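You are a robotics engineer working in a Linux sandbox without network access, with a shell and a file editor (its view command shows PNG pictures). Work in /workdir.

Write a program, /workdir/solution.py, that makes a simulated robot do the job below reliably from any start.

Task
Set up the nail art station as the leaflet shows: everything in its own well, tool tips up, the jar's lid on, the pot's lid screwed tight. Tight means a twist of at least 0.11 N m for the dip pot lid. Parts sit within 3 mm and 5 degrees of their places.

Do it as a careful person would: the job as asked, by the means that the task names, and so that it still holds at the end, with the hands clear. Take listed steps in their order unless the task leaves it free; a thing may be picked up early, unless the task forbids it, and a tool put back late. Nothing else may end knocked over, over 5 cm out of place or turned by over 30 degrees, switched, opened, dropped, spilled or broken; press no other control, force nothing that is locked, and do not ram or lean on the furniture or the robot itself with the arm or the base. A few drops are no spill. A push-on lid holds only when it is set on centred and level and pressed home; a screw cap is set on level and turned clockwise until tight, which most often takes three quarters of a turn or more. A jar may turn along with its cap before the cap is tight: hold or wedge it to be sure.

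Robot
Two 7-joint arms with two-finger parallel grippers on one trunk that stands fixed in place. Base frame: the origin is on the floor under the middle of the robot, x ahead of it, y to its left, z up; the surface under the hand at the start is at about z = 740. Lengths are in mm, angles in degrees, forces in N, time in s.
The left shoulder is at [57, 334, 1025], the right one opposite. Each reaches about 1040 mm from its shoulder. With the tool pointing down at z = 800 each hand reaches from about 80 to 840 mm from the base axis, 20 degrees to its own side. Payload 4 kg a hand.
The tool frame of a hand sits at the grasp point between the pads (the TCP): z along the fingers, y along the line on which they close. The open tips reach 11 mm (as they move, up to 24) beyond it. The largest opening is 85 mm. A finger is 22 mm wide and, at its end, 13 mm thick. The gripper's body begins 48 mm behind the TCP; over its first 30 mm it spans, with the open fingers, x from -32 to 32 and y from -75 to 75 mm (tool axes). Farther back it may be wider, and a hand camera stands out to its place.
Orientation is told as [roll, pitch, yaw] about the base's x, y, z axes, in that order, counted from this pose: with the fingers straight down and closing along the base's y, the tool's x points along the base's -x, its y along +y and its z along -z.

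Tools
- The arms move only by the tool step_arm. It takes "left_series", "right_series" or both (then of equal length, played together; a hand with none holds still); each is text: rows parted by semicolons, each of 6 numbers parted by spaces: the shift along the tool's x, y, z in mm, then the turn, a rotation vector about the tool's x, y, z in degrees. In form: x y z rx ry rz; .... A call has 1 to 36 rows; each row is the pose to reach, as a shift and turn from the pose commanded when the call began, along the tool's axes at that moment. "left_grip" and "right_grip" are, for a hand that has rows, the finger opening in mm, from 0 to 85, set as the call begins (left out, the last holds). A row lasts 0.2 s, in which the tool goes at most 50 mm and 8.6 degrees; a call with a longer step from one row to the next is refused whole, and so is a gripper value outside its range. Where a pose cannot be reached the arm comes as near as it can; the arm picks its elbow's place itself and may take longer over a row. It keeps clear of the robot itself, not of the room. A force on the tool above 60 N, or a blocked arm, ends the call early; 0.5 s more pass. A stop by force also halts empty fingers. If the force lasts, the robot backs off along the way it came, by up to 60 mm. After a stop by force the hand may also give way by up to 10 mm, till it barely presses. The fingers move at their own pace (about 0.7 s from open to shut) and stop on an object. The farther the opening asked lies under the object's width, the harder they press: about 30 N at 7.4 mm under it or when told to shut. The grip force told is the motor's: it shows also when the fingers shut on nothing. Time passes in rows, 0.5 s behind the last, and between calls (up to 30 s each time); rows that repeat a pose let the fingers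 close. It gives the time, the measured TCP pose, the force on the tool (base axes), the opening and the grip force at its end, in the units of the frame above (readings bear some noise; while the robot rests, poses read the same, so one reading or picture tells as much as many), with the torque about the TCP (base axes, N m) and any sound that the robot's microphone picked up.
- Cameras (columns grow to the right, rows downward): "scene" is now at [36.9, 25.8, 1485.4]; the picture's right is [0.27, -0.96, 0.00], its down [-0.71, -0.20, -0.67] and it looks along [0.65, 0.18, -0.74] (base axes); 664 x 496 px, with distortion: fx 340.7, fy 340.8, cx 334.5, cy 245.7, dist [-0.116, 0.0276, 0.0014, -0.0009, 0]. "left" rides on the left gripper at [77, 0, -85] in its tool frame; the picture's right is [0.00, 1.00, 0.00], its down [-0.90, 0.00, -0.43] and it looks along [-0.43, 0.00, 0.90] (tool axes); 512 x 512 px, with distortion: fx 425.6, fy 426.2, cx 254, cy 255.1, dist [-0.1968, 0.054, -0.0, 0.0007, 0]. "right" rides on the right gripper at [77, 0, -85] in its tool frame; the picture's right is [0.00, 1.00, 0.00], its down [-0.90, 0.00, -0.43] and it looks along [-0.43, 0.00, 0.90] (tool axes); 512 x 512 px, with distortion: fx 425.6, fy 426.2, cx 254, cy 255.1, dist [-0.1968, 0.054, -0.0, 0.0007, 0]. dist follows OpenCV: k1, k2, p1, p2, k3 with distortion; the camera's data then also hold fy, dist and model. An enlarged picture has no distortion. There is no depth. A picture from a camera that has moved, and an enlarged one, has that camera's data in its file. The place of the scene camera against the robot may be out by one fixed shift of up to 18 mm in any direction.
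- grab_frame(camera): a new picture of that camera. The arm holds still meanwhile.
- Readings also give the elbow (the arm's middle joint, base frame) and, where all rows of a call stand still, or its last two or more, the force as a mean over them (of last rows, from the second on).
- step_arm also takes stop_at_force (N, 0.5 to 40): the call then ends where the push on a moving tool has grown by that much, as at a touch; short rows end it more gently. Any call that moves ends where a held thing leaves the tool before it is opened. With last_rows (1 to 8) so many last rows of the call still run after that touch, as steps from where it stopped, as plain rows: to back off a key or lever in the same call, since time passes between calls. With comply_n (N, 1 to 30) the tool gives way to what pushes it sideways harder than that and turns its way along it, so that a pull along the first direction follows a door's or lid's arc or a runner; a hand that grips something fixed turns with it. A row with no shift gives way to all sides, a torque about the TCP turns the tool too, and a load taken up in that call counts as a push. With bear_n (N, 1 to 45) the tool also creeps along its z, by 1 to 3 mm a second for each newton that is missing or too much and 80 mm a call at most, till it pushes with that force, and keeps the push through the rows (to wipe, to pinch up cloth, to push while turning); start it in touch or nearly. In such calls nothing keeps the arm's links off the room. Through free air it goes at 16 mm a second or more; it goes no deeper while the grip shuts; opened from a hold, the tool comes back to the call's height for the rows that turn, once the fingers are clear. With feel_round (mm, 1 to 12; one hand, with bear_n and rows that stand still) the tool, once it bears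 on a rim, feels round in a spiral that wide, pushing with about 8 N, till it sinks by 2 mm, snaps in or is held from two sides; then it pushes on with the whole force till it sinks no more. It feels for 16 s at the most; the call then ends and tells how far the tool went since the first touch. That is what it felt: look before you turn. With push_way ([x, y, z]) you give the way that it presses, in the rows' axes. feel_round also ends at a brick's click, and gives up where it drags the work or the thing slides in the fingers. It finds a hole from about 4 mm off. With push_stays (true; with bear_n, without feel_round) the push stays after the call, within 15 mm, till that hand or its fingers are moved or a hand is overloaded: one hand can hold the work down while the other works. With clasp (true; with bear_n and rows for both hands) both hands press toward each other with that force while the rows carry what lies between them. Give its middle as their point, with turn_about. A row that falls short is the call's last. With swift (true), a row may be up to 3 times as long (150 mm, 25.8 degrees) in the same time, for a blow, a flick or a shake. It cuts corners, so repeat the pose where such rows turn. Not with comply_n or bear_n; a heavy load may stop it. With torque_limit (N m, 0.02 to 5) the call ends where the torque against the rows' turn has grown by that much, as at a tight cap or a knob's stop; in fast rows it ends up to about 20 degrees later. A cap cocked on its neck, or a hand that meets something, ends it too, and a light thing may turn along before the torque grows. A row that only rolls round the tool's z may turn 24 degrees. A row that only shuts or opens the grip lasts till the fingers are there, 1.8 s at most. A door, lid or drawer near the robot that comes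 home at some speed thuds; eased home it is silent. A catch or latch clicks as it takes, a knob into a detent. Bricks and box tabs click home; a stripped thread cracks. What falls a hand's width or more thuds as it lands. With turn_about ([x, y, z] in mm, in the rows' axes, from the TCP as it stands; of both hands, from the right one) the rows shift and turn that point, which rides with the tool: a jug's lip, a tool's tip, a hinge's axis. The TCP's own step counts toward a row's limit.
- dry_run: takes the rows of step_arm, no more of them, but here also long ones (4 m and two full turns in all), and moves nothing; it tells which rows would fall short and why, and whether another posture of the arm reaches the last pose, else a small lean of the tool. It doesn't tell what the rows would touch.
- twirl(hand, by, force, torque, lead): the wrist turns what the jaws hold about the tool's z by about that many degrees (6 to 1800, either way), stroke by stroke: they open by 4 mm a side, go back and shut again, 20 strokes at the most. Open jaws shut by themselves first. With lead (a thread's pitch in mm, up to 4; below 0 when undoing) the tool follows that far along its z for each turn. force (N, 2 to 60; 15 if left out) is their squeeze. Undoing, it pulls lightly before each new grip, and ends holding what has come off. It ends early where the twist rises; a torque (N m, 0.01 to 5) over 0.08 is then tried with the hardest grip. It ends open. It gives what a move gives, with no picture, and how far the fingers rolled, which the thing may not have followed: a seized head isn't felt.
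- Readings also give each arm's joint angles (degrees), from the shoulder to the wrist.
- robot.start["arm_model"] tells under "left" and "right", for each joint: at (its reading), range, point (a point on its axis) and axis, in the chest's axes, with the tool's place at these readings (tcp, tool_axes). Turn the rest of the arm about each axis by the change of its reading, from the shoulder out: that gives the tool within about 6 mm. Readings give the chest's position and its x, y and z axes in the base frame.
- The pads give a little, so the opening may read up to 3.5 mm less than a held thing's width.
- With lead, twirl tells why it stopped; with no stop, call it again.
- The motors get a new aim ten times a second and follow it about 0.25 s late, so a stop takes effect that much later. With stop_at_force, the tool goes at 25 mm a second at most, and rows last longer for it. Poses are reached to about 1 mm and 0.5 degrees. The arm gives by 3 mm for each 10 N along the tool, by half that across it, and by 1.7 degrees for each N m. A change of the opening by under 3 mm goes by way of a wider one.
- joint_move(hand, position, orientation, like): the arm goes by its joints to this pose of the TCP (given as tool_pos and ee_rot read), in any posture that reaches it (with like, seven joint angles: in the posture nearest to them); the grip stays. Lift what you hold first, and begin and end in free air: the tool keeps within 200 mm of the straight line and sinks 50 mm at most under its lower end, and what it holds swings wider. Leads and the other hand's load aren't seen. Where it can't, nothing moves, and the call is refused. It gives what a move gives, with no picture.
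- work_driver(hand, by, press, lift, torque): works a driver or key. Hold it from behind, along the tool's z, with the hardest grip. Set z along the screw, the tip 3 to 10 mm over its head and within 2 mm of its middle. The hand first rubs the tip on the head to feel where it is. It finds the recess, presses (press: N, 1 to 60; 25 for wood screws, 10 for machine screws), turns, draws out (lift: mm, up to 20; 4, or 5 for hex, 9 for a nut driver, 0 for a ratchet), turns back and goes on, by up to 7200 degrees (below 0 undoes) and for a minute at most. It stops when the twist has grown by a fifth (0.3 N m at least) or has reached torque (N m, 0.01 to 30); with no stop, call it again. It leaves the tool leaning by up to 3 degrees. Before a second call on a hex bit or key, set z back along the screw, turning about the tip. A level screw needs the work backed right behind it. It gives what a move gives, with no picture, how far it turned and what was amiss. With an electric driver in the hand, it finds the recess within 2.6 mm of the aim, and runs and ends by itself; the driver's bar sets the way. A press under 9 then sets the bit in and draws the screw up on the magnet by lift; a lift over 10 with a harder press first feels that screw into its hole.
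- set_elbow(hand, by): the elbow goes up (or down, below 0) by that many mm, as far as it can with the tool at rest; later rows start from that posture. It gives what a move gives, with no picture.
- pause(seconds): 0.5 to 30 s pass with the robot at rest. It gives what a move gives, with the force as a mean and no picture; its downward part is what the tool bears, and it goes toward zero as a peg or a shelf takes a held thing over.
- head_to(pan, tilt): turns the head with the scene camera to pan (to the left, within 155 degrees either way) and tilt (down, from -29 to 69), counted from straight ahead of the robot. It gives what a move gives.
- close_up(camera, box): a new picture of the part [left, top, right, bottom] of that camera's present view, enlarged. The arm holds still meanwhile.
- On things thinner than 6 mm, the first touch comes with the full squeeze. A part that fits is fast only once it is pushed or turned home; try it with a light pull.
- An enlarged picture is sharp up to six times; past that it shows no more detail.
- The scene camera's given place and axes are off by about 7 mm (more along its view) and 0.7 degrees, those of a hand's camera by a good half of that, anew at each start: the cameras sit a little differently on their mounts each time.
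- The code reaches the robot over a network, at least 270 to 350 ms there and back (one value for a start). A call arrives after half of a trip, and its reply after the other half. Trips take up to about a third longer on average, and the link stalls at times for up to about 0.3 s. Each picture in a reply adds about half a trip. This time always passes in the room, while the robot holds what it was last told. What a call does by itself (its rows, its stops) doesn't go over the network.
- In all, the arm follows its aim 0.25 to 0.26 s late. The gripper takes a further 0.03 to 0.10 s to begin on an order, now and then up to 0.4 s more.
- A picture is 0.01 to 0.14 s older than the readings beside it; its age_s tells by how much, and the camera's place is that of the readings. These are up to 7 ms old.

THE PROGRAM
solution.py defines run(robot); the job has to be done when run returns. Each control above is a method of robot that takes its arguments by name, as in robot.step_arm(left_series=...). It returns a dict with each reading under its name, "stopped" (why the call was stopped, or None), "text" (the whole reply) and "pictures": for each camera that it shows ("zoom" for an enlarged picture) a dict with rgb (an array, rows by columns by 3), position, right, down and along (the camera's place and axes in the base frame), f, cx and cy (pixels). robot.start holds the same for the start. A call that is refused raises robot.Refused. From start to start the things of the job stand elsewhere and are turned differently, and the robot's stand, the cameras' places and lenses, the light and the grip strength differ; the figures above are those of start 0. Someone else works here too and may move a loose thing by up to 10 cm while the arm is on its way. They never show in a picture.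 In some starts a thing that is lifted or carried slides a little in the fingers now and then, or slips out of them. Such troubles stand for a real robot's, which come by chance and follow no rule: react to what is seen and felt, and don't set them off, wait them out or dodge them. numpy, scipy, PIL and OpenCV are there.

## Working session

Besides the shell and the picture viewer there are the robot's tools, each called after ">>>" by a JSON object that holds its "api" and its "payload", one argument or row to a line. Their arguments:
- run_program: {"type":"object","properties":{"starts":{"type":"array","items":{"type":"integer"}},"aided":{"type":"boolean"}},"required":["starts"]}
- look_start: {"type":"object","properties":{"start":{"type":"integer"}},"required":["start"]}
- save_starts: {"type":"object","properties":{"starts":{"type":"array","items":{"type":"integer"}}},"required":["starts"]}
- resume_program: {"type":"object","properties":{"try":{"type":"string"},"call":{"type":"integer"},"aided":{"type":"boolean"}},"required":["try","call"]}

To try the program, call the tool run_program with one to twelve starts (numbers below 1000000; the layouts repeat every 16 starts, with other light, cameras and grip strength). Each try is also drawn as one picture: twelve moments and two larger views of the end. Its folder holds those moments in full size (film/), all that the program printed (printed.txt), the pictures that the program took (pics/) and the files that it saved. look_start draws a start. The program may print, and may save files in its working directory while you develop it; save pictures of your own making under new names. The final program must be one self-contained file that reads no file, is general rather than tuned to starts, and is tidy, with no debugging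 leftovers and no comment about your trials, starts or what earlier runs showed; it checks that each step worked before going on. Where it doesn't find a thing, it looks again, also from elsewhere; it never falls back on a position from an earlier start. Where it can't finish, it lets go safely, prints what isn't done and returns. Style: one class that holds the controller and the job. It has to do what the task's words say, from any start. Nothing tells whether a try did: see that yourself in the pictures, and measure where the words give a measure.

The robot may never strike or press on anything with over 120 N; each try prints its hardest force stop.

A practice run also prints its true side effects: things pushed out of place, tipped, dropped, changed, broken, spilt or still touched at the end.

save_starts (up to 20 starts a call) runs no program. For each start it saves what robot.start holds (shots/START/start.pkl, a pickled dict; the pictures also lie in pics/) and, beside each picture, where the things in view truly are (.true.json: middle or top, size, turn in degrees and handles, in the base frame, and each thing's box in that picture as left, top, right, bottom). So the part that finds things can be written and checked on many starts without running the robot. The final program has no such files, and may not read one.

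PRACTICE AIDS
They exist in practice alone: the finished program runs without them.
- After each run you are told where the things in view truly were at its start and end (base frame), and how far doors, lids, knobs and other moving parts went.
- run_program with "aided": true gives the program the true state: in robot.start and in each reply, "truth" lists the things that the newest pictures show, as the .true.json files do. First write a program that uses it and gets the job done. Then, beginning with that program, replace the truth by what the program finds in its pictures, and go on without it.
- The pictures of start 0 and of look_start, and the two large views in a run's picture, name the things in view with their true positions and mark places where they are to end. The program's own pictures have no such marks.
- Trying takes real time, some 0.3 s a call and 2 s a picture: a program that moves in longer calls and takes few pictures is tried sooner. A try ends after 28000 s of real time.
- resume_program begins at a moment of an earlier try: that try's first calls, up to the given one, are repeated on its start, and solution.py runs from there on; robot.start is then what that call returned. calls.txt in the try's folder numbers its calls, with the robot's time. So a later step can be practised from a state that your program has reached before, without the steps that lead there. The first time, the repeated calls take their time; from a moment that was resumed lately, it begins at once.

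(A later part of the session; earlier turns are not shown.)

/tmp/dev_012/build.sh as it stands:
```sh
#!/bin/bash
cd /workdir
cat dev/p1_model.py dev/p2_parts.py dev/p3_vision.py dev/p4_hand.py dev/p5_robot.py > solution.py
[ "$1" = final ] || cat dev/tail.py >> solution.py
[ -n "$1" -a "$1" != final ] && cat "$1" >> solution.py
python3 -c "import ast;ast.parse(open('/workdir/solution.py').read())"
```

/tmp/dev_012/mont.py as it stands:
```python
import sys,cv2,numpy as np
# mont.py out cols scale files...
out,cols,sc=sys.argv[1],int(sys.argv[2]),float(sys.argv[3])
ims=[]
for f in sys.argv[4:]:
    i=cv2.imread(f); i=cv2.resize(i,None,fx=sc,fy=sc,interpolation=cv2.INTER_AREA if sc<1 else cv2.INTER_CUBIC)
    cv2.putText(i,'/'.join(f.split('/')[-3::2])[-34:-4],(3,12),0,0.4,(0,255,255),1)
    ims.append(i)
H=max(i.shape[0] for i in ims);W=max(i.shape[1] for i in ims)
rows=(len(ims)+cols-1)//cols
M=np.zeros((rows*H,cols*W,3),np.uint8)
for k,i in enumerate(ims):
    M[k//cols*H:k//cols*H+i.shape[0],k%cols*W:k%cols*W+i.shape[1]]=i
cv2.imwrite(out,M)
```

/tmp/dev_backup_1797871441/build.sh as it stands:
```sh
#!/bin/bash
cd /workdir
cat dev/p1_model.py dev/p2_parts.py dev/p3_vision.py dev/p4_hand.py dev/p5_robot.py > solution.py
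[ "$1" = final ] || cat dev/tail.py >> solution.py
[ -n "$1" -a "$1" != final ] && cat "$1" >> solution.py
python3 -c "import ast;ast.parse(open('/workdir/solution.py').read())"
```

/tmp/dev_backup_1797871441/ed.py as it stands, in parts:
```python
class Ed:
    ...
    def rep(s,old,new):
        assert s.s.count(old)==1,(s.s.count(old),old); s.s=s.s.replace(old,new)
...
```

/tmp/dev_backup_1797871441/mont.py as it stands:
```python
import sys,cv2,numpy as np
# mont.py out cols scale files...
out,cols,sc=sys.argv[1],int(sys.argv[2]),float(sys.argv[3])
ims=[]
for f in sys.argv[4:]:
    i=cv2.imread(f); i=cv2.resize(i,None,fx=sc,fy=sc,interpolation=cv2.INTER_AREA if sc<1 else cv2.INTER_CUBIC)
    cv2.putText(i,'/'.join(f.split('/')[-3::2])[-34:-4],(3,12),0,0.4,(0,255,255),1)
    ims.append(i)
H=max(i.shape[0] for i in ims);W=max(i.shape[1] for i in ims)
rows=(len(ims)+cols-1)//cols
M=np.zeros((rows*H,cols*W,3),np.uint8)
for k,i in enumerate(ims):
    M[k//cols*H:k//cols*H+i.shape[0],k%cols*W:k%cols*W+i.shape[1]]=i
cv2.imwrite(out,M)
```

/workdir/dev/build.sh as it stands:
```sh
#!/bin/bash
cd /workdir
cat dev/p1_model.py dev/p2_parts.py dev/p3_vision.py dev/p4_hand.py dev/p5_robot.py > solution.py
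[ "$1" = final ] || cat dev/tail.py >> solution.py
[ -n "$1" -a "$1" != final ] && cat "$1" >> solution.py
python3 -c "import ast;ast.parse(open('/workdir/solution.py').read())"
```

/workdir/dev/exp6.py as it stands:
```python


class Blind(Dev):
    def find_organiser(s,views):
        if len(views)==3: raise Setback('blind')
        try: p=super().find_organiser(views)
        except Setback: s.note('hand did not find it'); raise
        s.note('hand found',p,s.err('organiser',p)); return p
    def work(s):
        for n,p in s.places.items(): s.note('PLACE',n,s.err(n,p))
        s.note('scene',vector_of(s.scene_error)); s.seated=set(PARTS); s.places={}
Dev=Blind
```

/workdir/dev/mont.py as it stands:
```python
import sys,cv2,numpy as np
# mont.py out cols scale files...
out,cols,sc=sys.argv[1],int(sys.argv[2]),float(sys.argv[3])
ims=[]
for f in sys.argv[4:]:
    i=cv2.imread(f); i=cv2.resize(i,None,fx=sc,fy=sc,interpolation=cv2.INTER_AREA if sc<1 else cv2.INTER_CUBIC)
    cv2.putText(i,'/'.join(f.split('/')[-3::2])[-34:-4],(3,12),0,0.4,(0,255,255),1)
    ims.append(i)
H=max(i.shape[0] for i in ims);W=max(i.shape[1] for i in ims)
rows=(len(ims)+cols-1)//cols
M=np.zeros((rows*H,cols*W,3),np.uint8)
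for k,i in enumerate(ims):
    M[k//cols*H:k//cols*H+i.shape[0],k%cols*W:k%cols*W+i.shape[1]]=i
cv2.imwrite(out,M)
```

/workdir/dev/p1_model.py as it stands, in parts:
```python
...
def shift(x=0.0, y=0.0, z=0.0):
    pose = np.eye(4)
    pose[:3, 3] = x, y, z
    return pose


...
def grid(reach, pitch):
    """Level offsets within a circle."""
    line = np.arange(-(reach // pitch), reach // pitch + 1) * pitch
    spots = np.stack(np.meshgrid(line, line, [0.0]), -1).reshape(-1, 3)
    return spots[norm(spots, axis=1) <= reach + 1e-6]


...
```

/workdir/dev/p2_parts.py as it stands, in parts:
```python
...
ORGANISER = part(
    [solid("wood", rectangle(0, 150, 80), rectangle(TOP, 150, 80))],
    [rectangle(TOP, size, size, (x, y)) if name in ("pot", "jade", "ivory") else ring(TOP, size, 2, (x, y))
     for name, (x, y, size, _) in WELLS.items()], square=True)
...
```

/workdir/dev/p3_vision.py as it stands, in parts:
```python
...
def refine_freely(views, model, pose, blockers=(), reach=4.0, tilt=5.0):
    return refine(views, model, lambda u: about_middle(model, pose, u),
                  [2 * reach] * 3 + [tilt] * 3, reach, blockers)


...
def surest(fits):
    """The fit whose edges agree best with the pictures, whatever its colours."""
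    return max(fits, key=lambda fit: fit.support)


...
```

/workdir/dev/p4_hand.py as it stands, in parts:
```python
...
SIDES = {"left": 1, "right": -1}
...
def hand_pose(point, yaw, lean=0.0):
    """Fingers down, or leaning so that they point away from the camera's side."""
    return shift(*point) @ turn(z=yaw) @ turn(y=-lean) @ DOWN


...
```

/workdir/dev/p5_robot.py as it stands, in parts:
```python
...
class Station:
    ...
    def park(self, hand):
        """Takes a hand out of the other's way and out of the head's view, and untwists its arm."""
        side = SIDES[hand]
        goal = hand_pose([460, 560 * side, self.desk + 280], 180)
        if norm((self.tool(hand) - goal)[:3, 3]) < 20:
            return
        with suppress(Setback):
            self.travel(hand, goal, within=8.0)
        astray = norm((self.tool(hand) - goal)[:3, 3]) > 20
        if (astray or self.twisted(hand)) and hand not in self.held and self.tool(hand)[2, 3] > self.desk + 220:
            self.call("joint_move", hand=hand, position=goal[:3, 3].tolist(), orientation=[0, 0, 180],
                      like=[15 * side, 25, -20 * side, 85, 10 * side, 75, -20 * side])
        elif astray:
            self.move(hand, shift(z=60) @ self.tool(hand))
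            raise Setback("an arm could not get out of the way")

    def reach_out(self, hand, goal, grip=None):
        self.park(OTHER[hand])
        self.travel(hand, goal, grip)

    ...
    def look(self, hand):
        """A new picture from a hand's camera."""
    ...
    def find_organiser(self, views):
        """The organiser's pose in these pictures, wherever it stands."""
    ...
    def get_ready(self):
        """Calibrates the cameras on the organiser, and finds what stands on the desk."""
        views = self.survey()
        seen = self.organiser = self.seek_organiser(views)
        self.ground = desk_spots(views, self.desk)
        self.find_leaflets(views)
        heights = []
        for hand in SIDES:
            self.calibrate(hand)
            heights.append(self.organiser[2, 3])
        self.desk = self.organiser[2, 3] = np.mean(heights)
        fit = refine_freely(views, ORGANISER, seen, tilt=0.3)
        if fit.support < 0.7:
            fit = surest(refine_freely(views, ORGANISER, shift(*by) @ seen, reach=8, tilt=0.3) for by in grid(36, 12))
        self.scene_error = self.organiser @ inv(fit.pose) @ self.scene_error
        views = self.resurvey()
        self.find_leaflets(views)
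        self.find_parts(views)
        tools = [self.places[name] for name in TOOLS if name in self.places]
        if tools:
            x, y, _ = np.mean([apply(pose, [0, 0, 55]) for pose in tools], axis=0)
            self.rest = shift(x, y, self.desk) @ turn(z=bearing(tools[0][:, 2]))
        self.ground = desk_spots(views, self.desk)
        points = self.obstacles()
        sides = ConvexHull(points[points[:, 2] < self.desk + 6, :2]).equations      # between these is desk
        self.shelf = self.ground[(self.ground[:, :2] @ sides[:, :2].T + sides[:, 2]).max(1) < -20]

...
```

>>> {"api": "run_program", "payload": {
  "starts": [446,589,405,488],
  "aided": true
}}

```text
start 446: the program ran to its end; ended at 80 s after 33 calls; force stops 0; side effects: none; picture: runs/039_start446/film.png
truly, at the start (base frame, mm): desk organiser middle [598.0, 140.0, 757.0], turned -90.0 degrees; amber polish bottle middle [465.0, 42.0, 778.0], turned 136.0 degrees; ivory polish bottle middle [592.0, -138.0, 778.0], turned 167.0 degrees; jade polish bottle middle [600.0, -72.0, 778.0], turned -99.0 degrees; cocoa polish bottle middle [717.0, 119.0, 778.0], turned -94.0 degrees; mixing saucer middle [670.0, -68.0, 749.0], turned 28.0 degrees; dip pot middle [780.0, 201.0, 772.0], turned 153.0 degrees; wipes jar middle [673.0, 522.0, 769.0], turned 157.0 degrees; wipes jar lid middle [783.0, 329.0, 755.0], turned 115.0 degrees; marbling tool middle [546.0, 414.0, 758.0], turned -88.0 degrees; striping brush middle [551.0, 374.0, 758.0], turned -88.0 degrees; flat brush middle [544.0, 454.0, 758.0], turned -88.0 degrees; dip pot lid middle [672.0, -179.0, 747.0], turned 120.0 degrees; brush rest middle [534.0, 414.0, 749.0], turned -88.0 degrees; teal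 mailer right inner wall middle [593.0, 604.0, 741.0], turned to -0.0 degrees (shut 90.0, open 0.0); teal mailer right wall top middle [593.0, 635.0, 741.0], turned to -0.0 degrees (shut 90.0, open 0.0)
truly, at the end (base frame, mm): desk organiser middle [598.0, 140.0, 757.0], turned -90.0 degrees; amber polish bottle middle [465.0, 42.0, 778.0], turned 136.0 degrees; ivory polish bottle middle [592.0, -138.0, 778.0], turned 167.0 degrees; jade polish bottle middle [600.0, -72.0, 778.0], turned -99.0 degrees; cocoa polish bottle middle [717.0, 119.0, 778.0], turned -94.0 degrees; mixing saucer middle [670.0, -68.0, 749.0], turned 28.0 degrees; dip pot middle [780.0, 201.0, 772.0], turned 153.0 degrees; wipes jar middle [673.0, 522.0, 769.0], turned 157.0 degrees; wipes jar lid middle [783.0, 329.0, 755.0], turned 115.0 degrees; marbling tool middle [546.0, 414.0, 758.0], turned -88.0 degrees; striping brush middle [551.0, 374.0, 758.0], turned -88.0 degrees; flat brush middle [544.0, 454.0, 758.0], turned -88.0 degrees; dip pot lid middle [672.0, -179.0, 747.0], turned 120.0 degrees; dust collector case middle [583.0, -670.0, 780.0], turned -90.0 degrees; wrist rest middle [533.0, -420.0, 757.0], turned -92.0 degrees; teal mailer right front ear middle [515.0, 674.0, 741.0], turned to -0.0 degrees (shut 90.0, open 0.0)
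truly, parts that move: teal mailer right inner wall turns from 90 (shut) to 0 (open) degrees: -0 at the start, -0 to -0 on the way, -0 at the end; teal mailer right wall top turns from 90 (shut) to 0 (open) degrees: -0 at the start, -0 to -0 on the way, -0 at the end; teal mailer right front ear turns from 90 (shut) to 0 (open) degrees: -0 at the start, -0 to -0 on the way, -0 at the end
The station is set up.

start 589: the program ran to its end; ended at 135 s after 39 calls; force stops 0; side effects: none; picture: runs/039_start589/film.png
truly, at the start (base frame, mm): desk organiser middle [536.0, -87.0, 757.0], turned -92.0 degrees; amber polish bottle middle [488.0, -282.0, 778.0], turned 4.0 degrees; ivory polish bottle middle [707.0, -403.0, 778.0], turned 74.0 degrees; jade polish bottle middle [636.0, -398.0, 778.0], turned -111.0 degrees; cocoa polish bottle middle [487.0, -350.0, 778.0], turned 59.0 degrees; mixing saucer middle [679.0, -206.0, 749.0], turned 118.0 degrees; dip pot middle [662.0, 290.0, 772.0], turned 85.0 degrees; wipes jar middle [714.0, 98.0, 769.0], turned 90.0 degrees; wipes jar lid middle [730.0, -14.0, 755.0], turned 54.0 degrees; marbling tool middle [588.0, 194.0, 758.0], turned -94.0 degrees; striping brush middle [589.0, 153.0, 758.0], turned -94.0 degrees; flat brush middle [589.0, 234.0, 758.0], turned -94.0 degrees; dip pot lid middle [704.0, -102.0, 747.0], turned 113.0 degrees; brush rest middle [576.0, 194.0, 749.0], turned -94.0 degrees; teal mailer right inner wall middle [543.0, 405.0, 741.0], turned to -0.0 degrees (shut 90.0, open 0.0); teal mailer right wall top middle [543.0, 435.0, 741.0], turned to -0.0 degrees (shut 90.0, open 0.0)
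truly, at the end (base frame, mm): desk organiser middle [536.0, -87.0, 757.0], turned -92.0 degrees; amber polish bottle middle [488.0, -282.0, 778.0], turned 4.0 degrees; ivory polish bottle middle [707.0, -403.0, 778.0], turned 74.0 degrees; jade polish bottle middle [636.0, -398.0, 778.0], turned -111.0 degrees; cocoa polish bottle middle [487.0, -350.0, 778.0], turned 59.0 degrees; mixing saucer middle [679.0, -206.0, 749.0], turned 118.0 degrees; dip pot middle [662.0, 290.0, 772.0], turned 85.0 degrees; wipes jar middle [714.0, 98.0, 769.0], turned 90.0 degrees; wipes jar lid middle [730.0, -14.0, 755.0], turned 54.0 degrees; marbling tool middle [588.0, 194.0, 758.0], turned -94.0 degrees; striping brush middle [589.0, 153.0, 758.0], turned -94.0 degrees; flat brush middle [589.0, 234.0, 758.0], turned -94.0 degrees; dip pot lid middle [704.0, -102.0, 747.0], turned 113.0 degrees; wrist rest middle [483.0, -620.0, 757.0], turned -92.0 degrees; teal mailer front wall middle [464.0, 580.0, 741.0], turned to 0.0 degrees (shut 90.0, open 0.0); teal mailer middle [543.0, 580.0, 741.0], turned -90.0 degrees
truly, parts that move: teal mailer right inner wall turns from 90 (shut) to 0 (open) degrees: -0 at the start, -0 to -0 on the way, -0 at the end; teal mailer right wall top turns from 90 (shut) to 0 (open) degrees: -0 at the start, -0 to -0 on the way, -0 at the end; teal mailer front wall turns from 90 (shut) to 0 (open) degrees: 0 at the start, 0 to 0 on the way, 0 at the end; teal mailer right front ear turns from 90 (shut) to 0 (open) degrees: -0 at the start, -0 to -0 on the way, -0 at the end
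The station is set up.

start 405: the program ran to its end; ended at 87 s after 34 calls; force stops 0; side effects: none; picture: runs/039_start405/film.png
truly, at the start (base frame, mm): desk organiser middle [382.0, -7.0, 757.0], turned -82.0 degrees; amber polish bottle middle [372.0, -246.0, 778.0], turned 5.0 degrees; ivory polish bottle middle [459.0, -223.0, 778.0], turned -91.0 degrees; jade polish bottle middle [383.0, -309.0, 778.0], turned 145.0 degrees; cocoa polish bottle middle [551.0, -95.0, 778.0], turned 157.0 degrees; mixing saucer middle [535.0, -171.0, 749.0], turned 105.0 degrees; dip pot middle [355.0, 418.0, 772.0], turned -51.0 degrees; wipes jar middle [525.0, 417.0, 769.0], turned 57.0 degrees; wipes jar lid middle [716.0, 223.0, 755.0], turned 53.0 degrees; marbling tool middle [452.0, 284.0, 758.0], turned -121.0 degrees; striping brush middle [434.0, 249.0, 758.0], turned -121.0 degrees; flat brush middle [471.0, 320.0, 758.0], turned -121.0 degrees; dip pot lid middle [555.0, 39.0, 747.0], turned -154.0 degrees; brush rest middle [442.0, 291.0, 749.0], turned -121.0 degrees; teal mailer right inner wall middle [393.0, 505.0, 741.0], turned to -0.0 degrees (shut 90.0, open 0.0); teal mailer right wall top middle [393.0, 535.0, 741.0], turned to -0.0 degrees (shut 90.0, open 0.0)
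truly, at the end (base frame, mm): desk organiser middle [382.0, -7.0, 757.0], turned -82.0 degrees; amber polish bottle middle [372.0, -246.0, 778.0], turned 5.0 degrees; ivory polish bottle middle [459.0, -223.0, 778.0], turned -91.0 degrees; jade polish bottle middle [383.0, -309.0, 778.0], turned 145.0 degrees; cocoa polish bottle middle [551.0, -95.0, 778.0], turned 157.0 degrees; mixing saucer middle [535.0, -171.0, 749.0], turned 105.0 degrees; dip pot middle [355.0, 418.0, 772.0], turned -51.0 degrees; wipes jar middle [525.0, 417.0, 769.0], turned 57.0 degrees; wipes jar lid middle [716.0, 223.0, 755.0], turned 53.0 degrees; marbling tool middle [452.0, 284.0, 758.0], turned -121.0 degrees; striping brush middle [434.0, 249.0, 758.0], turned -121.0 degrees; flat brush middle [471.0, 320.0, 758.0], turned -121.0 degrees; dip pot lid middle [555.0, 39.0, 747.0], turned -154.0 degrees; pleated filter middle [448.0, -580.0, 750.0], turned -85.0 degrees; teal mailer right back ear middle [471.0, 574.0, 741.0], turned to 0.0 degrees (shut 90.0, open 0.0); teal mailer right outer wall middle [393.0, 565.0, 741.0], turned to -0.0 degrees (shut 90.0, open 0.0)
truly, parts that move: teal mailer right inner wall turns from 90 (shut) to 0 (open) degrees: -0 at the start, -0 to -0 on the way, -0 at the end; teal mailer right wall top turns from 90 (shut) to 0 (open) degrees: -0 at the start, -0 to -0 on the way, -0 at the end; teal mailer right back ear turns from 90 (shut) to 0 (open) degrees: 0 at the start, 0 to 0 on the way, 0 at the end; teal mailer right outer wall turns from 90 (shut) to 0 (open) degrees: -0 at the start, -0 to -0 on the way, -0 at the end
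The station is set up.

start 488: the program ran to its end; ended at 87 s after 36 calls; force stops 0; side effects: none; picture: runs/039_start488/film.png
truly, at the start (base frame, mm): desk organiser middle [517.0, 100.0, 757.0], turned 0.0 degrees; amber polish bottle middle [383.0, -105.0, 778.0], turned 163.0 degrees; ivory polish bottle middle [567.0, -58.0, 778.0], turned 36.0 degrees; jade polish bottle middle [652.0, -161.0, 778.0], turned -123.0 degrees; cocoa polish bottle middle [505.0, -233.0, 778.0], turned 92.0 degrees; mixing saucer middle [486.0, -158.0, 749.0], turned 24.0 degrees; dip pot middle [682.0, 277.0, 772.0], turned 38.0 degrees; wipes jar middle [852.0, 305.0, 769.0], turned 9.0 degrees; wipes jar lid middle [582.0, 403.0, 755.0], turned 10.0 degrees; marbling tool middle [429.0, 305.0, 758.0], turned -85.0 degrees; striping brush middle [436.0, 266.0, 758.0], turned -85.0 degrees; flat brush middle [423.0, 345.0, 758.0], turned -85.0 degrees; dip pot lid middle [612.0, -258.0, 747.0], turned 119.0 degrees; brush rest middle [417.0, 304.0, 749.0], turned -85.0 degrees; teal mailer right inner wall middle [493.0, 504.0, 741.0], turned to -0.0 degrees (shut 90.0, open 0.0); teal mailer right wall top middle [493.0, 535.0, 741.0], turned to -0.0 degrees (shut 90.0, open 0.0)
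truly, at the end (base frame, mm): desk organiser middle [517.0, 100.0, 757.0], turned 0.0 degrees; amber polish bottle middle [383.0, -105.0, 778.0], turned 163.0 degrees; ivory polish bottle middle [567.0, -58.0, 778.0], turned 36.0 degrees; jade polish bottle middle [652.0, -161.0, 778.0], turned -123.0 degrees; cocoa polish bottle middle [505.0, -233.0, 778.0], turned 92.0 degrees; mixing saucer middle [486.0, -158.0, 749.0], turned 24.0 degrees; dip pot middle [682.0, 277.0, 772.0], turned 38.0 degrees; wipes jar middle [852.0, 305.0, 769.0], turned 9.0 degrees; wipes jar lid middle [582.0, 403.0, 755.0], turned 10.0 degrees; marbling tool middle [429.0, 305.0, 758.0], turned -85.0 degrees; striping brush middle [436.0, 266.0, 758.0], turned -85.0 degrees; flat brush middle [423.0, 345.0, 758.0], turned -85.0 degrees; dip pot lid middle [612.0, -258.0, 747.0], turned 119.0 degrees; wrist rest middle [433.0, -520.0, 757.0], turned -92.0 degrees; teal mailer right outer wall middle [493.0, 565.0, 741.0], turned to -0.0 degrees (shut 90.0, open 0.0); teal mailer right wall top middle [493.0, 535.0, 741.0], turned to -0.0 degrees (shut 90.0, open 0.0)
truly, parts that move: teal mailer right inner wall turns from 90 (shut) to 0 (open) degrees: -0 at the start, -0 to -0 on the way, -0 at the end; teal mailer right wall top turns from 90 (shut) to 0 (open) degrees: -0 at the start, -0 to -0 on the way, -0 at the end; teal mailer right outer wall turns from 90 (shut) to 0 (open) degrees: -0 at the start, -0 to -0 on the way, -0 at the end; teal mailer right front ear turns from 90 (shut) to 0 (open) degrees: -0 at the start, -0 to -0 on the way, -0 at the end
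The station is set up.
```

```bash
cd /workdir; for d in runs/039_start*; do echo == $d; grep -E "hand found|did not|SETBACK" $d/trace.txt; grep -c PLACE $d/trace.txt; grep PLACE $d/trace.txt | sed 's/.*PLACE //; s/ true.*//' | tr '\n' ';'; echo; done; cd dev; ./build.sh final; python3 lint.py; awk 'length>120' ../solution.py | wc -l; wc -l ../solution.py; tail -5 ../solution.py; grep -nE "open\(|pickle|truth|trace|start [0-9]" ../solution.py
```

```text
== runs/039_start405
8 t20 r26 hand found [378.2, -6.7, 736.5]@-82.1 err[-3.8, 0.3, -3.5] true@-82.0/0
12
jar err[1.5, 0.2, -0.1];pot err[2.7, 1.0, -0.1];pot lid err[0.5, -0.3, -0.1];amber err[-1.4, 0.5, -0.1];jade err[-0.2, -0.1, -0.1];cocoa err[0.1, -0.4, -0.1];flat brush err[2.5, -0.8, -0.1];striping brush err[1.3, -0.4, -0.1];marbling tool err[1.7, 0.3, -0.1];saucer err[-0.1, -0.4, -0.1];ivory err[-0.3, 0.1, -0.1];jar lid err[-0.1, -1.5, -0.1];
== runs/039_start446
9 t21 r27 hand found [599.3, 142.6, 734.2]@-90.0 err[1.3, 2.6, -5.8] true@-90.0/0
12
jar err[2.4, -0.9, -0.0];pot err[1.4, -0.2, -0.0];pot lid err[0.2, -0.7, -0.0];amber err[1.1, 1.5, -0.0];jade err[-0.1, -0.0, -0.0];cocoa err[0.4, -0.4, -0.0];flat brush err[3.4, 2.3, -0.0];striping brush err[3.1, 2.6, -0.0];marbling tool err[4.2, 2.0, -0.0];saucer err[0.2, -0.3, -0.0];ivory err[-0.0, 0.7, -0.0];jar lid err[-0.0, -1.1, -0.0];
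== runs/039_start488
9 t21 r27 hand found [519.9, 100.5, 740.3]@0.0 err[2.9, 0.5, 0.3] true@0.0/0
12
jar err[0.0, 0.7, -0.1];pot err[-0.2, 0.8, -0.1];pot lid err[3.3, -1.2, -0.1];amber err[0.4, -0.1, -0.1];jade err[2.4, 0.1, -0.1];cocoa err[2.6, -1.4, -0.1];flat brush err[0.1, 1.2, -0.1];striping brush err[-0.3, 1.1, -0.1];marbling tool err[-0.7, 1.6, -0.1];saucer err[1.8, -0.7, -0.1];ivory err[1.5, 0.3, -0.1];jar lid err[-1.7, -0.6, -0.1];
== runs/039_start589
8 t20 r27 hand found [537.0, -143.9, 739.5]@-91.7 err[1.0, -56.9, -0.5] true@-92.0/0
38 t100 r134 hand found [535.6, -139.1, 740.1]@-91.8 err[-0.4, -52.1, 0.1] true@-92.0/0
11
jar err[0.8, 53.9, -0.0];pot err[0.0, 56.0, -0.0];pot lid err[2.6, 51.7, -0.0];jade err[4.6, 46.1, -0.0];cocoa err[3.2, 47.2, -0.0];flat brush err[1.5, 55.3, -0.0];striping brush err[0.9, 55.4, -0.0];marbling tool err[1.8, 54.8, -0.0];saucer err[3.0, 50.3, -0.0];ivory err[3.9, 47.3, -0.0];jar lid err[1.4, 53.2, -0.0];
unused def __init__
no doc: ['evidence', '__init__', 'clear_height']
long: [] 1924
0
1923 ../solution.py
        print(f"Not done: {', '.join(undone)}." if undone else "The station is set up.")


def run(robot):
    Station(robot).run()
```

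```bash
cd /workdir/dev; cp ../solution.py final_040.py; grep -vE "^   \." ../runs/039_start589/trace.txt | head -40; ls ../runs/039_start589/pics | grep png | tr '\n' ' '; sed -n 30,60p v.py; python3 mont.py /tmp/a.png 3 1 $(ls ../runs/039_start589/pics/0*_left.png | sed -n 2,7p)
```

```text
8 t20 r27 hand found [537.0, -143.9, 739.5]@-91.7 err[1.0, -56.9, -0.5] true@-92.0/0
8 t20 r27 leaflets [881.7, 647.2, 740.0]@-88.7 [843.9, -137.1, 740.0]@-81.4
19 t53 r70 mount left [-2.8, 0.6, -1.7, -0.1, -0.3, 0.1] [536.1, -86.9, 740.0]@-91.7 err[0.1, 0.1, -0.0] true@-92.0/0
30 t82 r102 mount right [-2.6, 5.4, -2.9, 0.2, -0.1, 0.3] [535.9, -86.9, 740.0]@-91.6 err[-0.1, 0.1, -0.0] true@-92.0/0
38 t100 r134 hand found [535.6, -139.1, 740.1]@-91.8 err[-0.4, -52.1, 0.1] true@-92.0/0
38 t100 r134 organiser [52.2, 1.1, 0.1, 0.0, 0.0, -0.2]
38 t100 r135 leaflets [883.0, 706.7, 740.0]@-89.5 [833.5, -88.1, 740.0]@-82.3
38 t100 r141 find jar 0.69 0.81 [714.8, 151.9, 740.0]@-0.0 err[0.8, 53.9, -0.0] true@90.0/0
38 t100 r154 find pot 0.73 0.91 [662.0, 346.0, 740.0]@-3.3 err[0.0, 56.0, -0.0] true@85.0/0
38 t100 r159 find pot lid 0.89 0.94 [706.6, -50.3, 740.0]@0.0 err[2.6, 51.7, -0.0] true@113.0/0
38 t100 r164 find amber 0.16 0.23 [506.7, 29.9, 740.0]@0.0 err[18.7, 311.9, -0.0] true@4.0/0
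38 t100 r173 find jade 0.88 0.92 [640.6, -351.9, 740.0]@-22.4 err[4.6, 46.1, -0.0] true@-111.0/0
38 t100 r180 find cocoa 0.73 0.79 [490.2, -302.8, 740.0]@-0.0 err[3.2, 47.2, -0.0] true@59.0/0
38 t100 r186 find flat brush 0.81 0.91 [525.2, 294.3, 758.0]@-4.5/90.0 err[1.5, 55.3, -0.0] true@-94.0/90
38 t100 r193 find striping brush 0.76 0.82 [520.1, 213.6, 758.0]@-4.3/90.0 err[0.9, 55.4, -0.0] true@-94.0/90
38 t100 r196 find marbling tool 0.78 0.84 [523.0, 253.8, 758.0]@-4.3/90.0 err[1.8, 54.8, -0.0] true@-94.0/90
38 t100 r208 find ivory 0.80 0.70 [710.9, -355.7, 740.0]@-14.7 err[3.9, 47.3, -0.0] true@74.0/0
38 t100 r213 find saucer 0.91 0.88 [682.0, -155.7, 740.0]@0.0 err[3.0, 50.3, -0.0] true@118.0/0
38 t100 r219 find jar lid 0.78 0.85 [731.4, 39.2, 740.0]@-0.0 err[1.4, 53.2, -0.0] true@54.0/0
38 t100 r219 PLACE jar err[0.8, 53.9, -0.0] true@90.0/0
38 t100 r219 PLACE pot err[0.0, 56.0, -0.0] true@85.0/0
38 t100 r219 PLACE pot lid err[2.6, 51.7, -0.0] true@113.0/0
38 t100 r219 PLACE jade err[4.6, 46.1, -0.0] true@-111.0/0
38 t100 r219 PLACE cocoa err[3.2, 47.2, -0.0] true@59.0/0
38 t100 r219 PLACE flat brush err[1.5, 55.3, -0.0] true@-94.0/90
38 t100 r219 PLACE striping brush err[0.9, 55.4, -0.0] true@-94.0/90
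38 t100 r219 PLACE marbling tool err[1.8, 54.8, -0.0] true@-94.0/90
38 t100 r219 PLACE saucer err[3.0, 50.3, -0.0] true@118.0/0
38 t100 r219 PLACE ivory err[3.9, 47.3, -0.0] true@74.0/0
38 t100 r219 PLACE jar lid err[1.4, 53.2, -0.0] true@54.0/0
38 t100 r219 scene [-20.2, 67.3, 11.6, 0.2, 0.4, -0.6]
000_left.png 000_right.png 000_scene.png 006_zoom.png 007_zoom.png 008_zoom.png 011_left.png 015_left.png 018_left.png 020_left.png 023_left.png 026_left.png 031_right.png 033_right.png 036_right.png 038_right.png 041_right.png 045_zoom.png 046_zoom.png 047_zoom.png 051_left.png     all_=pickle.load(open(f'/workdir/runs/{run}/snaps.pkl','rb'))
    files=sorted((f for f in glob.glob(f'/workdir/runs/{run}/pics/*.png') if not f.split('/')[-1].startswith('000')),key=lambda f:int(f.split('/')[-1].split('_')[0]))
    k=len(files)-sum(len(s['views']) for s in all_)
    for s in all_:
        for v in s['views']: v['path']=files[k]; k+=1
    return all_
def restore(run,snap):
    st=mock(int(run.split('start')[1])); vars(st).update(pickle.loads(snap['state'])); fresh(st)
    n=snap['n']; k=len(snap['views']); views=[]
    for i,v in enumerate(snap['views']):
        p=v['path']
        view=make_view(load_pic(p),v['pose'],st.bare_desk(v['pose'])); view.blockers=[(solid(None,c),q,m) for c,q,m in v['blockers']]; view.path=p; views.append(view)
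    return st,views

def fresh(st):
    st.models=dict(PARTS)
    if 'pot lid' in st.seated: st.models['pot']=CLOSED_POT
```

View /tmp/a.png

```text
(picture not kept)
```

```bash
cd /workdir/dev; sed -n 140,400p p3_vision.py
```

```text
        points.append(loop[which] + sides[which] * (1 - (ends[which] - marks) / shares[which])[:, None])
        tangents.append(sides[which] / norm(sides[which], axis=1)[:, None])
        owners.append(np.full(len(marks), index))
    points, tangents, owners = np.vstack(points), np.vstack(tangents), np.concatenate(owners)
    world = apply(pose, points)
    pixels = project(view, world)
    along = project(view, apply(pose, points + 0.1 * tangents)) - pixels
    normals = np.c_[along[:, 1], -along[:, 0]] / (norm(along, axis=1)[:, None] + 1e-9)
    facing = ~hidden(eye, world, [(body, pose, -0.25) for body in model.solids])
    shown = facing & ~hidden(eye, world, [*view.blockers, *blockers])
    return SimpleNamespace(points=points[shown], normals=normals[shown], owners=owners[shown],
                           whole=max(facing.sum(), 1))


def shown_share(view, model, pose, blockers):
    """How much of a part at this pose would show in the picture."""
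    edges = outline(view, model, pose, blockers)
    return in_picture(view, project(view, apply(pose, edges.points))).sum() / edges.whole


def contrast(one, other):
    return norm(one - other, axis=-1) / ((one + other).mean(-1) + 40)


def scores(view, model, edges, world, inset):
    """For sets of edge points: how well the colours fit, and how much contrast the edges have."""
    pixels = project(view, world)
    inner, outer = pixels - inset * edges.normals, pixels + inset * edges.normals
    seen = in_picture(view, pixels, inset)
    change = ramp(contrast(sample(view.rgb, inner), sample(view.rgb, outer)), 0.02, 0.22) * seen
    coloured, weight = 0.0, 1e-6
    for index, body in enumerate(model.solids):
        own = edges.owners == index
        if own.any():
            like = likeness(view, body.colour)
            fit = sample(like, inner[:, own]) * change[:, own]
            if body.colour != "black":
                fit *= 1 - 0.5 * sample(like, outer[:, own])
            share = (2.0 if index == 0 else 0.3 if body.colour == "black" else 1.0)
            coloured = coloured + share * fit.mean(1)
            weight += share
    return coloured / weight + np.zeros(len(world)), change.sum(1) / max(len(edges.points), 1)


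def measure(view, edges, pose, reach):
    """The nearest clear edge in the picture across each edge point, within so many pixels."""
    pixels = project(view, apply(pose, edges.points))
    pitch = 0.5 if reach < 8 else 1.0
    offsets = np.arange(-reach - 3 * pitch, reach + 3.1 * pitch, pitch)
    line = pixels[:, None] + edges.normals[:, None] * offsets[:, None]
    profile = sample(view.rgb, line)
    slope = norm(profile[:, 4:] - profile[:, :-4], axis=-1)
    strength = contrast(profile[:, 4:], profile[:, :-4])[:, 1:-1]
    peak = (slope[:, 1:-1] >= slope[:, :-2]) & (slope[:, 1:-1] > slope[:, 2:])
    merit = peak * np.minimum(strength, 0.5) * np.exp(-0.5 * (offsets[3:-3] / reach) ** 2)
    best, row = merit.argmax(1), np.arange(len(pixels))
    left, middle, right = (slope[row, best + k] for k in range(3))
    offset = offsets[3:-3][best] + pitch * 0.5 * (left - right) / (left - 2 * middle + right - 1e-6)
    weight = peak[row, best] * ramp(strength[row, best], 0.025, 0.14) * in_picture(view, line).all(1)
    offset = np.where(weight > 0, offset, 0.0)
    return SimpleNamespace(view=view, points=edges.points, normals=edges.normals, weight=weight,
                           pixels=pixels + edges.normals * offset[:, None], outer=edges.owners >= 0)


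def misfit(marks, pose, swell):
    """By how many pixels the edges of a part at this pose, with its outline swollen, miss the measured ones."""
    pixels = project(marks.view, apply(pose, marks.points))
    return ((pixels - marks.pixels) * marks.normals).sum(1) + swell * marks.outer


def solve(residuals, weight, start, spread, scale, rounds=3):
    """Robust least squares, each unknown drawn to nought according to its spread."""
    unknowns = np.array(start, float)
    pull = 1 / np.asarray(spread, float) ** 2
    for _ in range(rounds):
        error = residuals(unknowns)
        slopes = np.stack([residuals(unknowns + nudge) - error
                           for nudge in 0.01 * np.eye(len(unknowns))], 1) / 0.01
        weighted = slopes.T * (weight / (1 + (error / scale) ** 2) / (2 * scale) ** 2)
        unknowns -= np.linalg.solve(weighted @ slopes + np.diag(pull),
                                    weighted @ error + pull * unknowns)
    return unknowns


def refine(views, model, posed, spread, reach, blockers=()):
    """Fits a part's edges to the pictures from so many mm off.  posed(unknowns) gives its pose.

    One more unknown stands for how much thinner or thicker blur and shading make the part look.
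    """
    unknowns = np.zeros(len(spread) + 1)
    pose = posed(unknowns[:-1])
    for share, least in ((1.0, 3.5), (0.7, 3.0), (0.45, 2.5), (0.25, 2.0), (0.1, 2.0)):
        shown = [(view, outline(view, model, pose, blockers)) for view in views]
        shown = [(view, edges) for view, edges in shown
                 if in_picture(view, project(view, apply(pose, edges.points))).sum() >= 12]
        if not shown:
            return SimpleNamespace(pose=pose, score=0.0, support=0.0)
        pixels = [max(share * reach * pixels_per_mm(view, pose[:3, 3]), least) for view, _ in shown]
        marks = [measure(view, edges, pose, far) for (view, edges), far in zip(shown, pixels)]
        unknowns = solve(lambda u: np.concatenate([misfit(some, posed(u[:-1]), u[-1]) for some in marks]),
                         np.concatenate([some.weight for some in marks]), unknowns, [*spread, 0.2],
                         max(max(pixels) / 5, 0.45), rounds=2)
        pose = posed(unknowns[:-1])
    colour, support, share = np.transpose([grade(model, edges, some, pose, np.clip(unknowns[-1], -0.8, 0.8))
                                           for (_, edges), some in zip(shown, marks)])
    colour, support = (np.average(values, weights=share) for values in (colour, support))
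    enough = ramp(share.max(), 0.08, 0.3)
    return SimpleNamespace(pose=pose, score=np.sqrt(support * colour) * enough, support=support * enough)


def grade(model, edges, marks, pose, swell):
    """How well a fit's colours and edges agree with the picture, and how much of it shows: 0 to 1."""
    view, world = marks.view, apply(pose, edges.points)
    seen = max(in_picture(view, project(view, world)).sum(), 1)
    scale = pixels_per_mm(view, world.mean(0))
    close = ramp(abs(misfit(marks, pose, swell)), max(1.6, 0.8 * scale), max(0.8, 0.4 * scale))
    colour = scores(view, model, edges, world[None], max(1.8, 1.3 * scale))[0][0] * len(world) / seen
    return min(colour / model.tinted, 1.0), (marks.weight * close).sum() / seen, seen / min(edges.whole, 250)


def about_middle(model, pose, vector):
    """The pose shifted, and turned about the part's middle, along the axes of its frame of reference."""
    middle = apply(pose, [0, 0, model.height / 2])
    return shift(*middle) @ step(vector) @ shift(*-middle) @ pose


def refine_level(views, model, pose, blockers=(), reach=5.0, rise=0.01):
    """Fits a part that rests on something level, whose height is known to within rise."""
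    swivel = 10 if model.square or abs(pose[2, 2]) < 0.99 else 0.01
    return refine(views, model, lambda u: about_middle(model, pose, [*u[:3], 0, 0, u[3]]),
                  [2 * reach, 2 * reach, rise, swivel], reach, blockers)


def polish(views, model, pose, blockers=(), reach=5.0, rise=0.01):
    """The best of several level fits that begin close together, since edges side by side can trap one."""
    fits = [refine_level(views, model, pose, blockers, reach, rise)]
    if fits[0].support < 0.85:
        fits += [refine_level(views, model, shift(*nudge) @ fits[0].pose, blockers, 2.5, rise)
                 for nudge in ring(0, 3)[::8]]
    return max(fits, key=lambda fit: fit.score + fit.support)


def refine_freely(views, model, pose, blockers=(), reach=4.0, tilt=5.0):
    return refine(views, model, lambda u: about_middle(model, pose, u),
                  [2 * reach] * 3 + [tilt] * 3, reach, blockers)


def refine_leaning(views, model, pose, blockers):
    """Fits a tool that stands in a hole, upright or leaning on its side."""
    def fit_from(lean):
        return refine(views, model, lambda u: pose @ PIVOT @ step([*u[:2], 0, *(lean + u[2:]), 0]) @ inv(PIVOT),
                      [0.6, 0.6, 2, 2], 4.0, blockers)

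    fit = fit_from(np.zeros(2))
    if fit.support < 0.9:
        leaning = surest(fit_from(lean) for lean in ring(0, 3)[::5, :2])
        fit = leaning if leaning.support > fit.support + 0.05 else fit
    return fit


def probes(body, attitude):
    """A few points within a body in this attitude."""
    spokes = body.corners[::len(body.corners) // 7] - body.middle
    return apply(attitude, body.middle + np.vstack([0.4 * spokes, 0.88 * spokes]))


def ratings(view, model, attitude, spots, blockers=()):
    """How well a part in this attitude matches the picture at each of these spots, which lie close together."""
    edges = outline(view, model, shift(*spots.mean(0)) @ attitude, blockers)
    if len(edges.points) < 0.25 * edges.whole:
        return np.zeros(len(spots))
    thin = slice(None, None, max(len(edges.points) // int(1.5 * model.radius + 20), 1))
    edges = SimpleNamespace(points=edges.points[thin], normals=edges.normals[thin], owners=edges.owners[thin])
    inset = max(2.5 * pixels_per_mm(view, spots.mean(0) + apply(attitude, model.solids[0].middle)), 2.0)
    colour, edge = scores(view, model, edges, spots[:, None] + apply(attitude, edges.points), inset)
    return colour * (0.5 + edge)


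def distinct(guesses, keep):
    """So many of the best rated poses, leaving out those that are much like a better one."""
    chosen = []
    for _, pose in sorted(guesses, key=lambda guess: -guess[0]):
        gaps = (vector_of(inv(other) @ pose) for other in chosen)
        if len(chosen) < keep and all(norm(apart[:3]) > 12 or norm(apart[3:]) > 20 for apart in gaps):
            chosen.append(pose)
    return chosen


def search(view, model, attitudes, spots, blockers=(), keep=4):
    """The likeliest poses of a part, from these attitudes (poses over the origin) at these spots."""
    body, eye, guesses = model.solids[0], view.pose[:3, 3], []
    present = cv2.blur(likeness(view, body.colour), (5, 5))
    spots = spots[in_picture(view, project(view, spots), -60)]
    for attitude in attitudes:
        likely = spots[sample(present, project(view, spots[:, None] + probes(body, attitude))).mean(1) > 0.2]
        tiles = np.round(likely[:, :2] / (0.3 * (eye[2] - DESK)))
        for tile in np.unique(tiles, axis=0):
            group = likely[(tiles == tile).all(1)]
            total = ratings(view, model, attitude, group)
            guesses += [(total[k], shift(*group[k]) @ attitude) for k in np.argsort(-total)[:6] if total[k] > 0]
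    return [pose for pose in distinct(guesses, 3 * keep)
            if hidden(eye, apply(pose, body.corners[::5]), blockers).mean() <= 0.8][:keep]


def plan_of(views, colour, spots):
    """How much each spot shows the colour in any of the pictures."""
    return np.max([sample(likeness(view, colour), project(view, spots)) for view in views], axis=0)


def desk_spots(views, height):
    """Spots that have the desk's colour all round them."""
    spots = sheet(WORK_AREA, 5, height)
    plan = (cv2.blur(plan_of(views, "desk", spots), (5, 5)) > 0.7).astype(np.uint8)
    plan = cv2.dilate(np.pad(plan, 30), np.ones((21, 21)))
    plan = cv2.erode(plan, np.ones((31, 31)))[30:-30, 30:-30]
    return spots[::4, ::4][plan[::4, ::4] > 0]


def stencil(views, colour, spots, inner, outer, keep=3, yaws=range(0, 180, 4)):
    """Level poses at which a box of this colour shows within an outer box that lacks it.

    The spots are a square grid; a box is given by its least and greatest x and y.
    """
    plan = plan_of(views, colour, spots)
    pitch = spots[1, 0, 0] - spots[0, 0, 0]
    half = int(norm(np.abs(outer).reshape(2, 2).max(1)) / pitch) + 1
    offsets = np.moveaxis(np.mgrid[-half:half + 1, -half:half + 1], 0, -1) * pitch
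    best, turns = np.zeros(plan.shape), np.zeros(plan.shape)
    for yaw in yaws:
        x, y = np.moveaxis(offsets @ turn(z=yaw)[:2, :2], -1, 0)
        inside, around = (ramp(np.min([x - a, b - x, y - c, d - y], axis=0), -pitch / 2, pitch / 2)
                          for a, b, c, d in (inner, outer))
        kernel = inside / inside.sum() - (around - inside) / (around - inside).sum()
        answer = cv2.filter2D(plan, -1, kernel.astype(np.float32), borderType=cv2.BORDER_CONSTANT)
        best, turns = np.maximum(best, answer), np.where(answer > best, yaw, turns)
    poses = []
    while len(poses) < keep and best.max() > 0.15:
        cell = np.unravel_index(best.argmax(), best.shape)
        poses.append(shift(*spots[cell]) @ turn(z=turns[cell]))
        best[norm(spots - spots[cell], axis=-1) < 0.4 * (inner[1] - inner[0])] = 0
    return poses


def around(point, reach):
    return point[0] - reach, point[0] + reach, point[1] - reach, point[1] + reach


def sheet(area, pitch, height):
    """A square grid of spots over an area, which is given by its least and greatest x and y."""
    lines = np.arange(*area[:2], pitch), np.arange(*area[2:], pitch), [height]
    return np.stack(np.meshgrid(*lines, indexing="ij"), -1)[:, :, 0].astype(float)


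def girth(model):
    return model.holds[0][1]


def lying(model, pose):
    """A part on its side along the pose's x, the middle of its main body over the pose's origin."""
    return pose @ shift(-model.solids[0].middle[2], 0, girth(model) / 2) @ turn(y=90) @ turn(z=90)
```

```bash
cd /workdir/dev; python3 - <<'E'
from ed import Ed
with Ed('p5_robot.py') as e:
    e.rep("""            with suppress(Setback):
                self.reach_out(hand, hand_pose([480, 100 * SIDES[hand], self.desk + 330], 180, -25))
                return self.find_organiser([self.look(hand)])
""","""            pose = shift(510, 100 * SIDES[hand])
            with suppress(Setback):
                for _ in range(2):      # the second picture shows all of it
                    self.reach_out(hand, shift(x=-30) @ hand_pose([*pose[:2, 3], self.desk + 330], 180, -25))
                    pose = self.find_organiser([self.look(hand)])
                return pose
""")
    e.rep("""            fit = surest(refine_freely(views, ORGANISER, shift(*by) @ seen, reach=8, tilt=0.3) for by in grid(36, 12))
""","""            fit = surest([fit, *(refine_freely(views, ORGANISER, shift(*by) @ self.organiser, reach=8, tilt=0.3)
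                                 for by in grid(36, 12))])
""")
E
grep -n "def shift" -A6 p1_model.py; grep -n "def surest" -A4 p*.py; ./build.sh dev/exp6.py
```

```text
29:def shift(x=0.0, y=0.0, z=0.0):
30-    pose = np.eye(4)
31-    pose[:3, 3] = x, y, z
32-    return pose
33-
34-
35-def turn(x=0.0, y=0.0, z=0.0):
p3_vision.py:499:def surest(fits):
p3_vision.py-500-    """The fit whose edges agree best with the pictures, whatever its colours."""
p3_vision.py-501-    return max(fits, key=lambda fit: fit.support)
p3_vision.py-502-
p3_vision.py-503-
```

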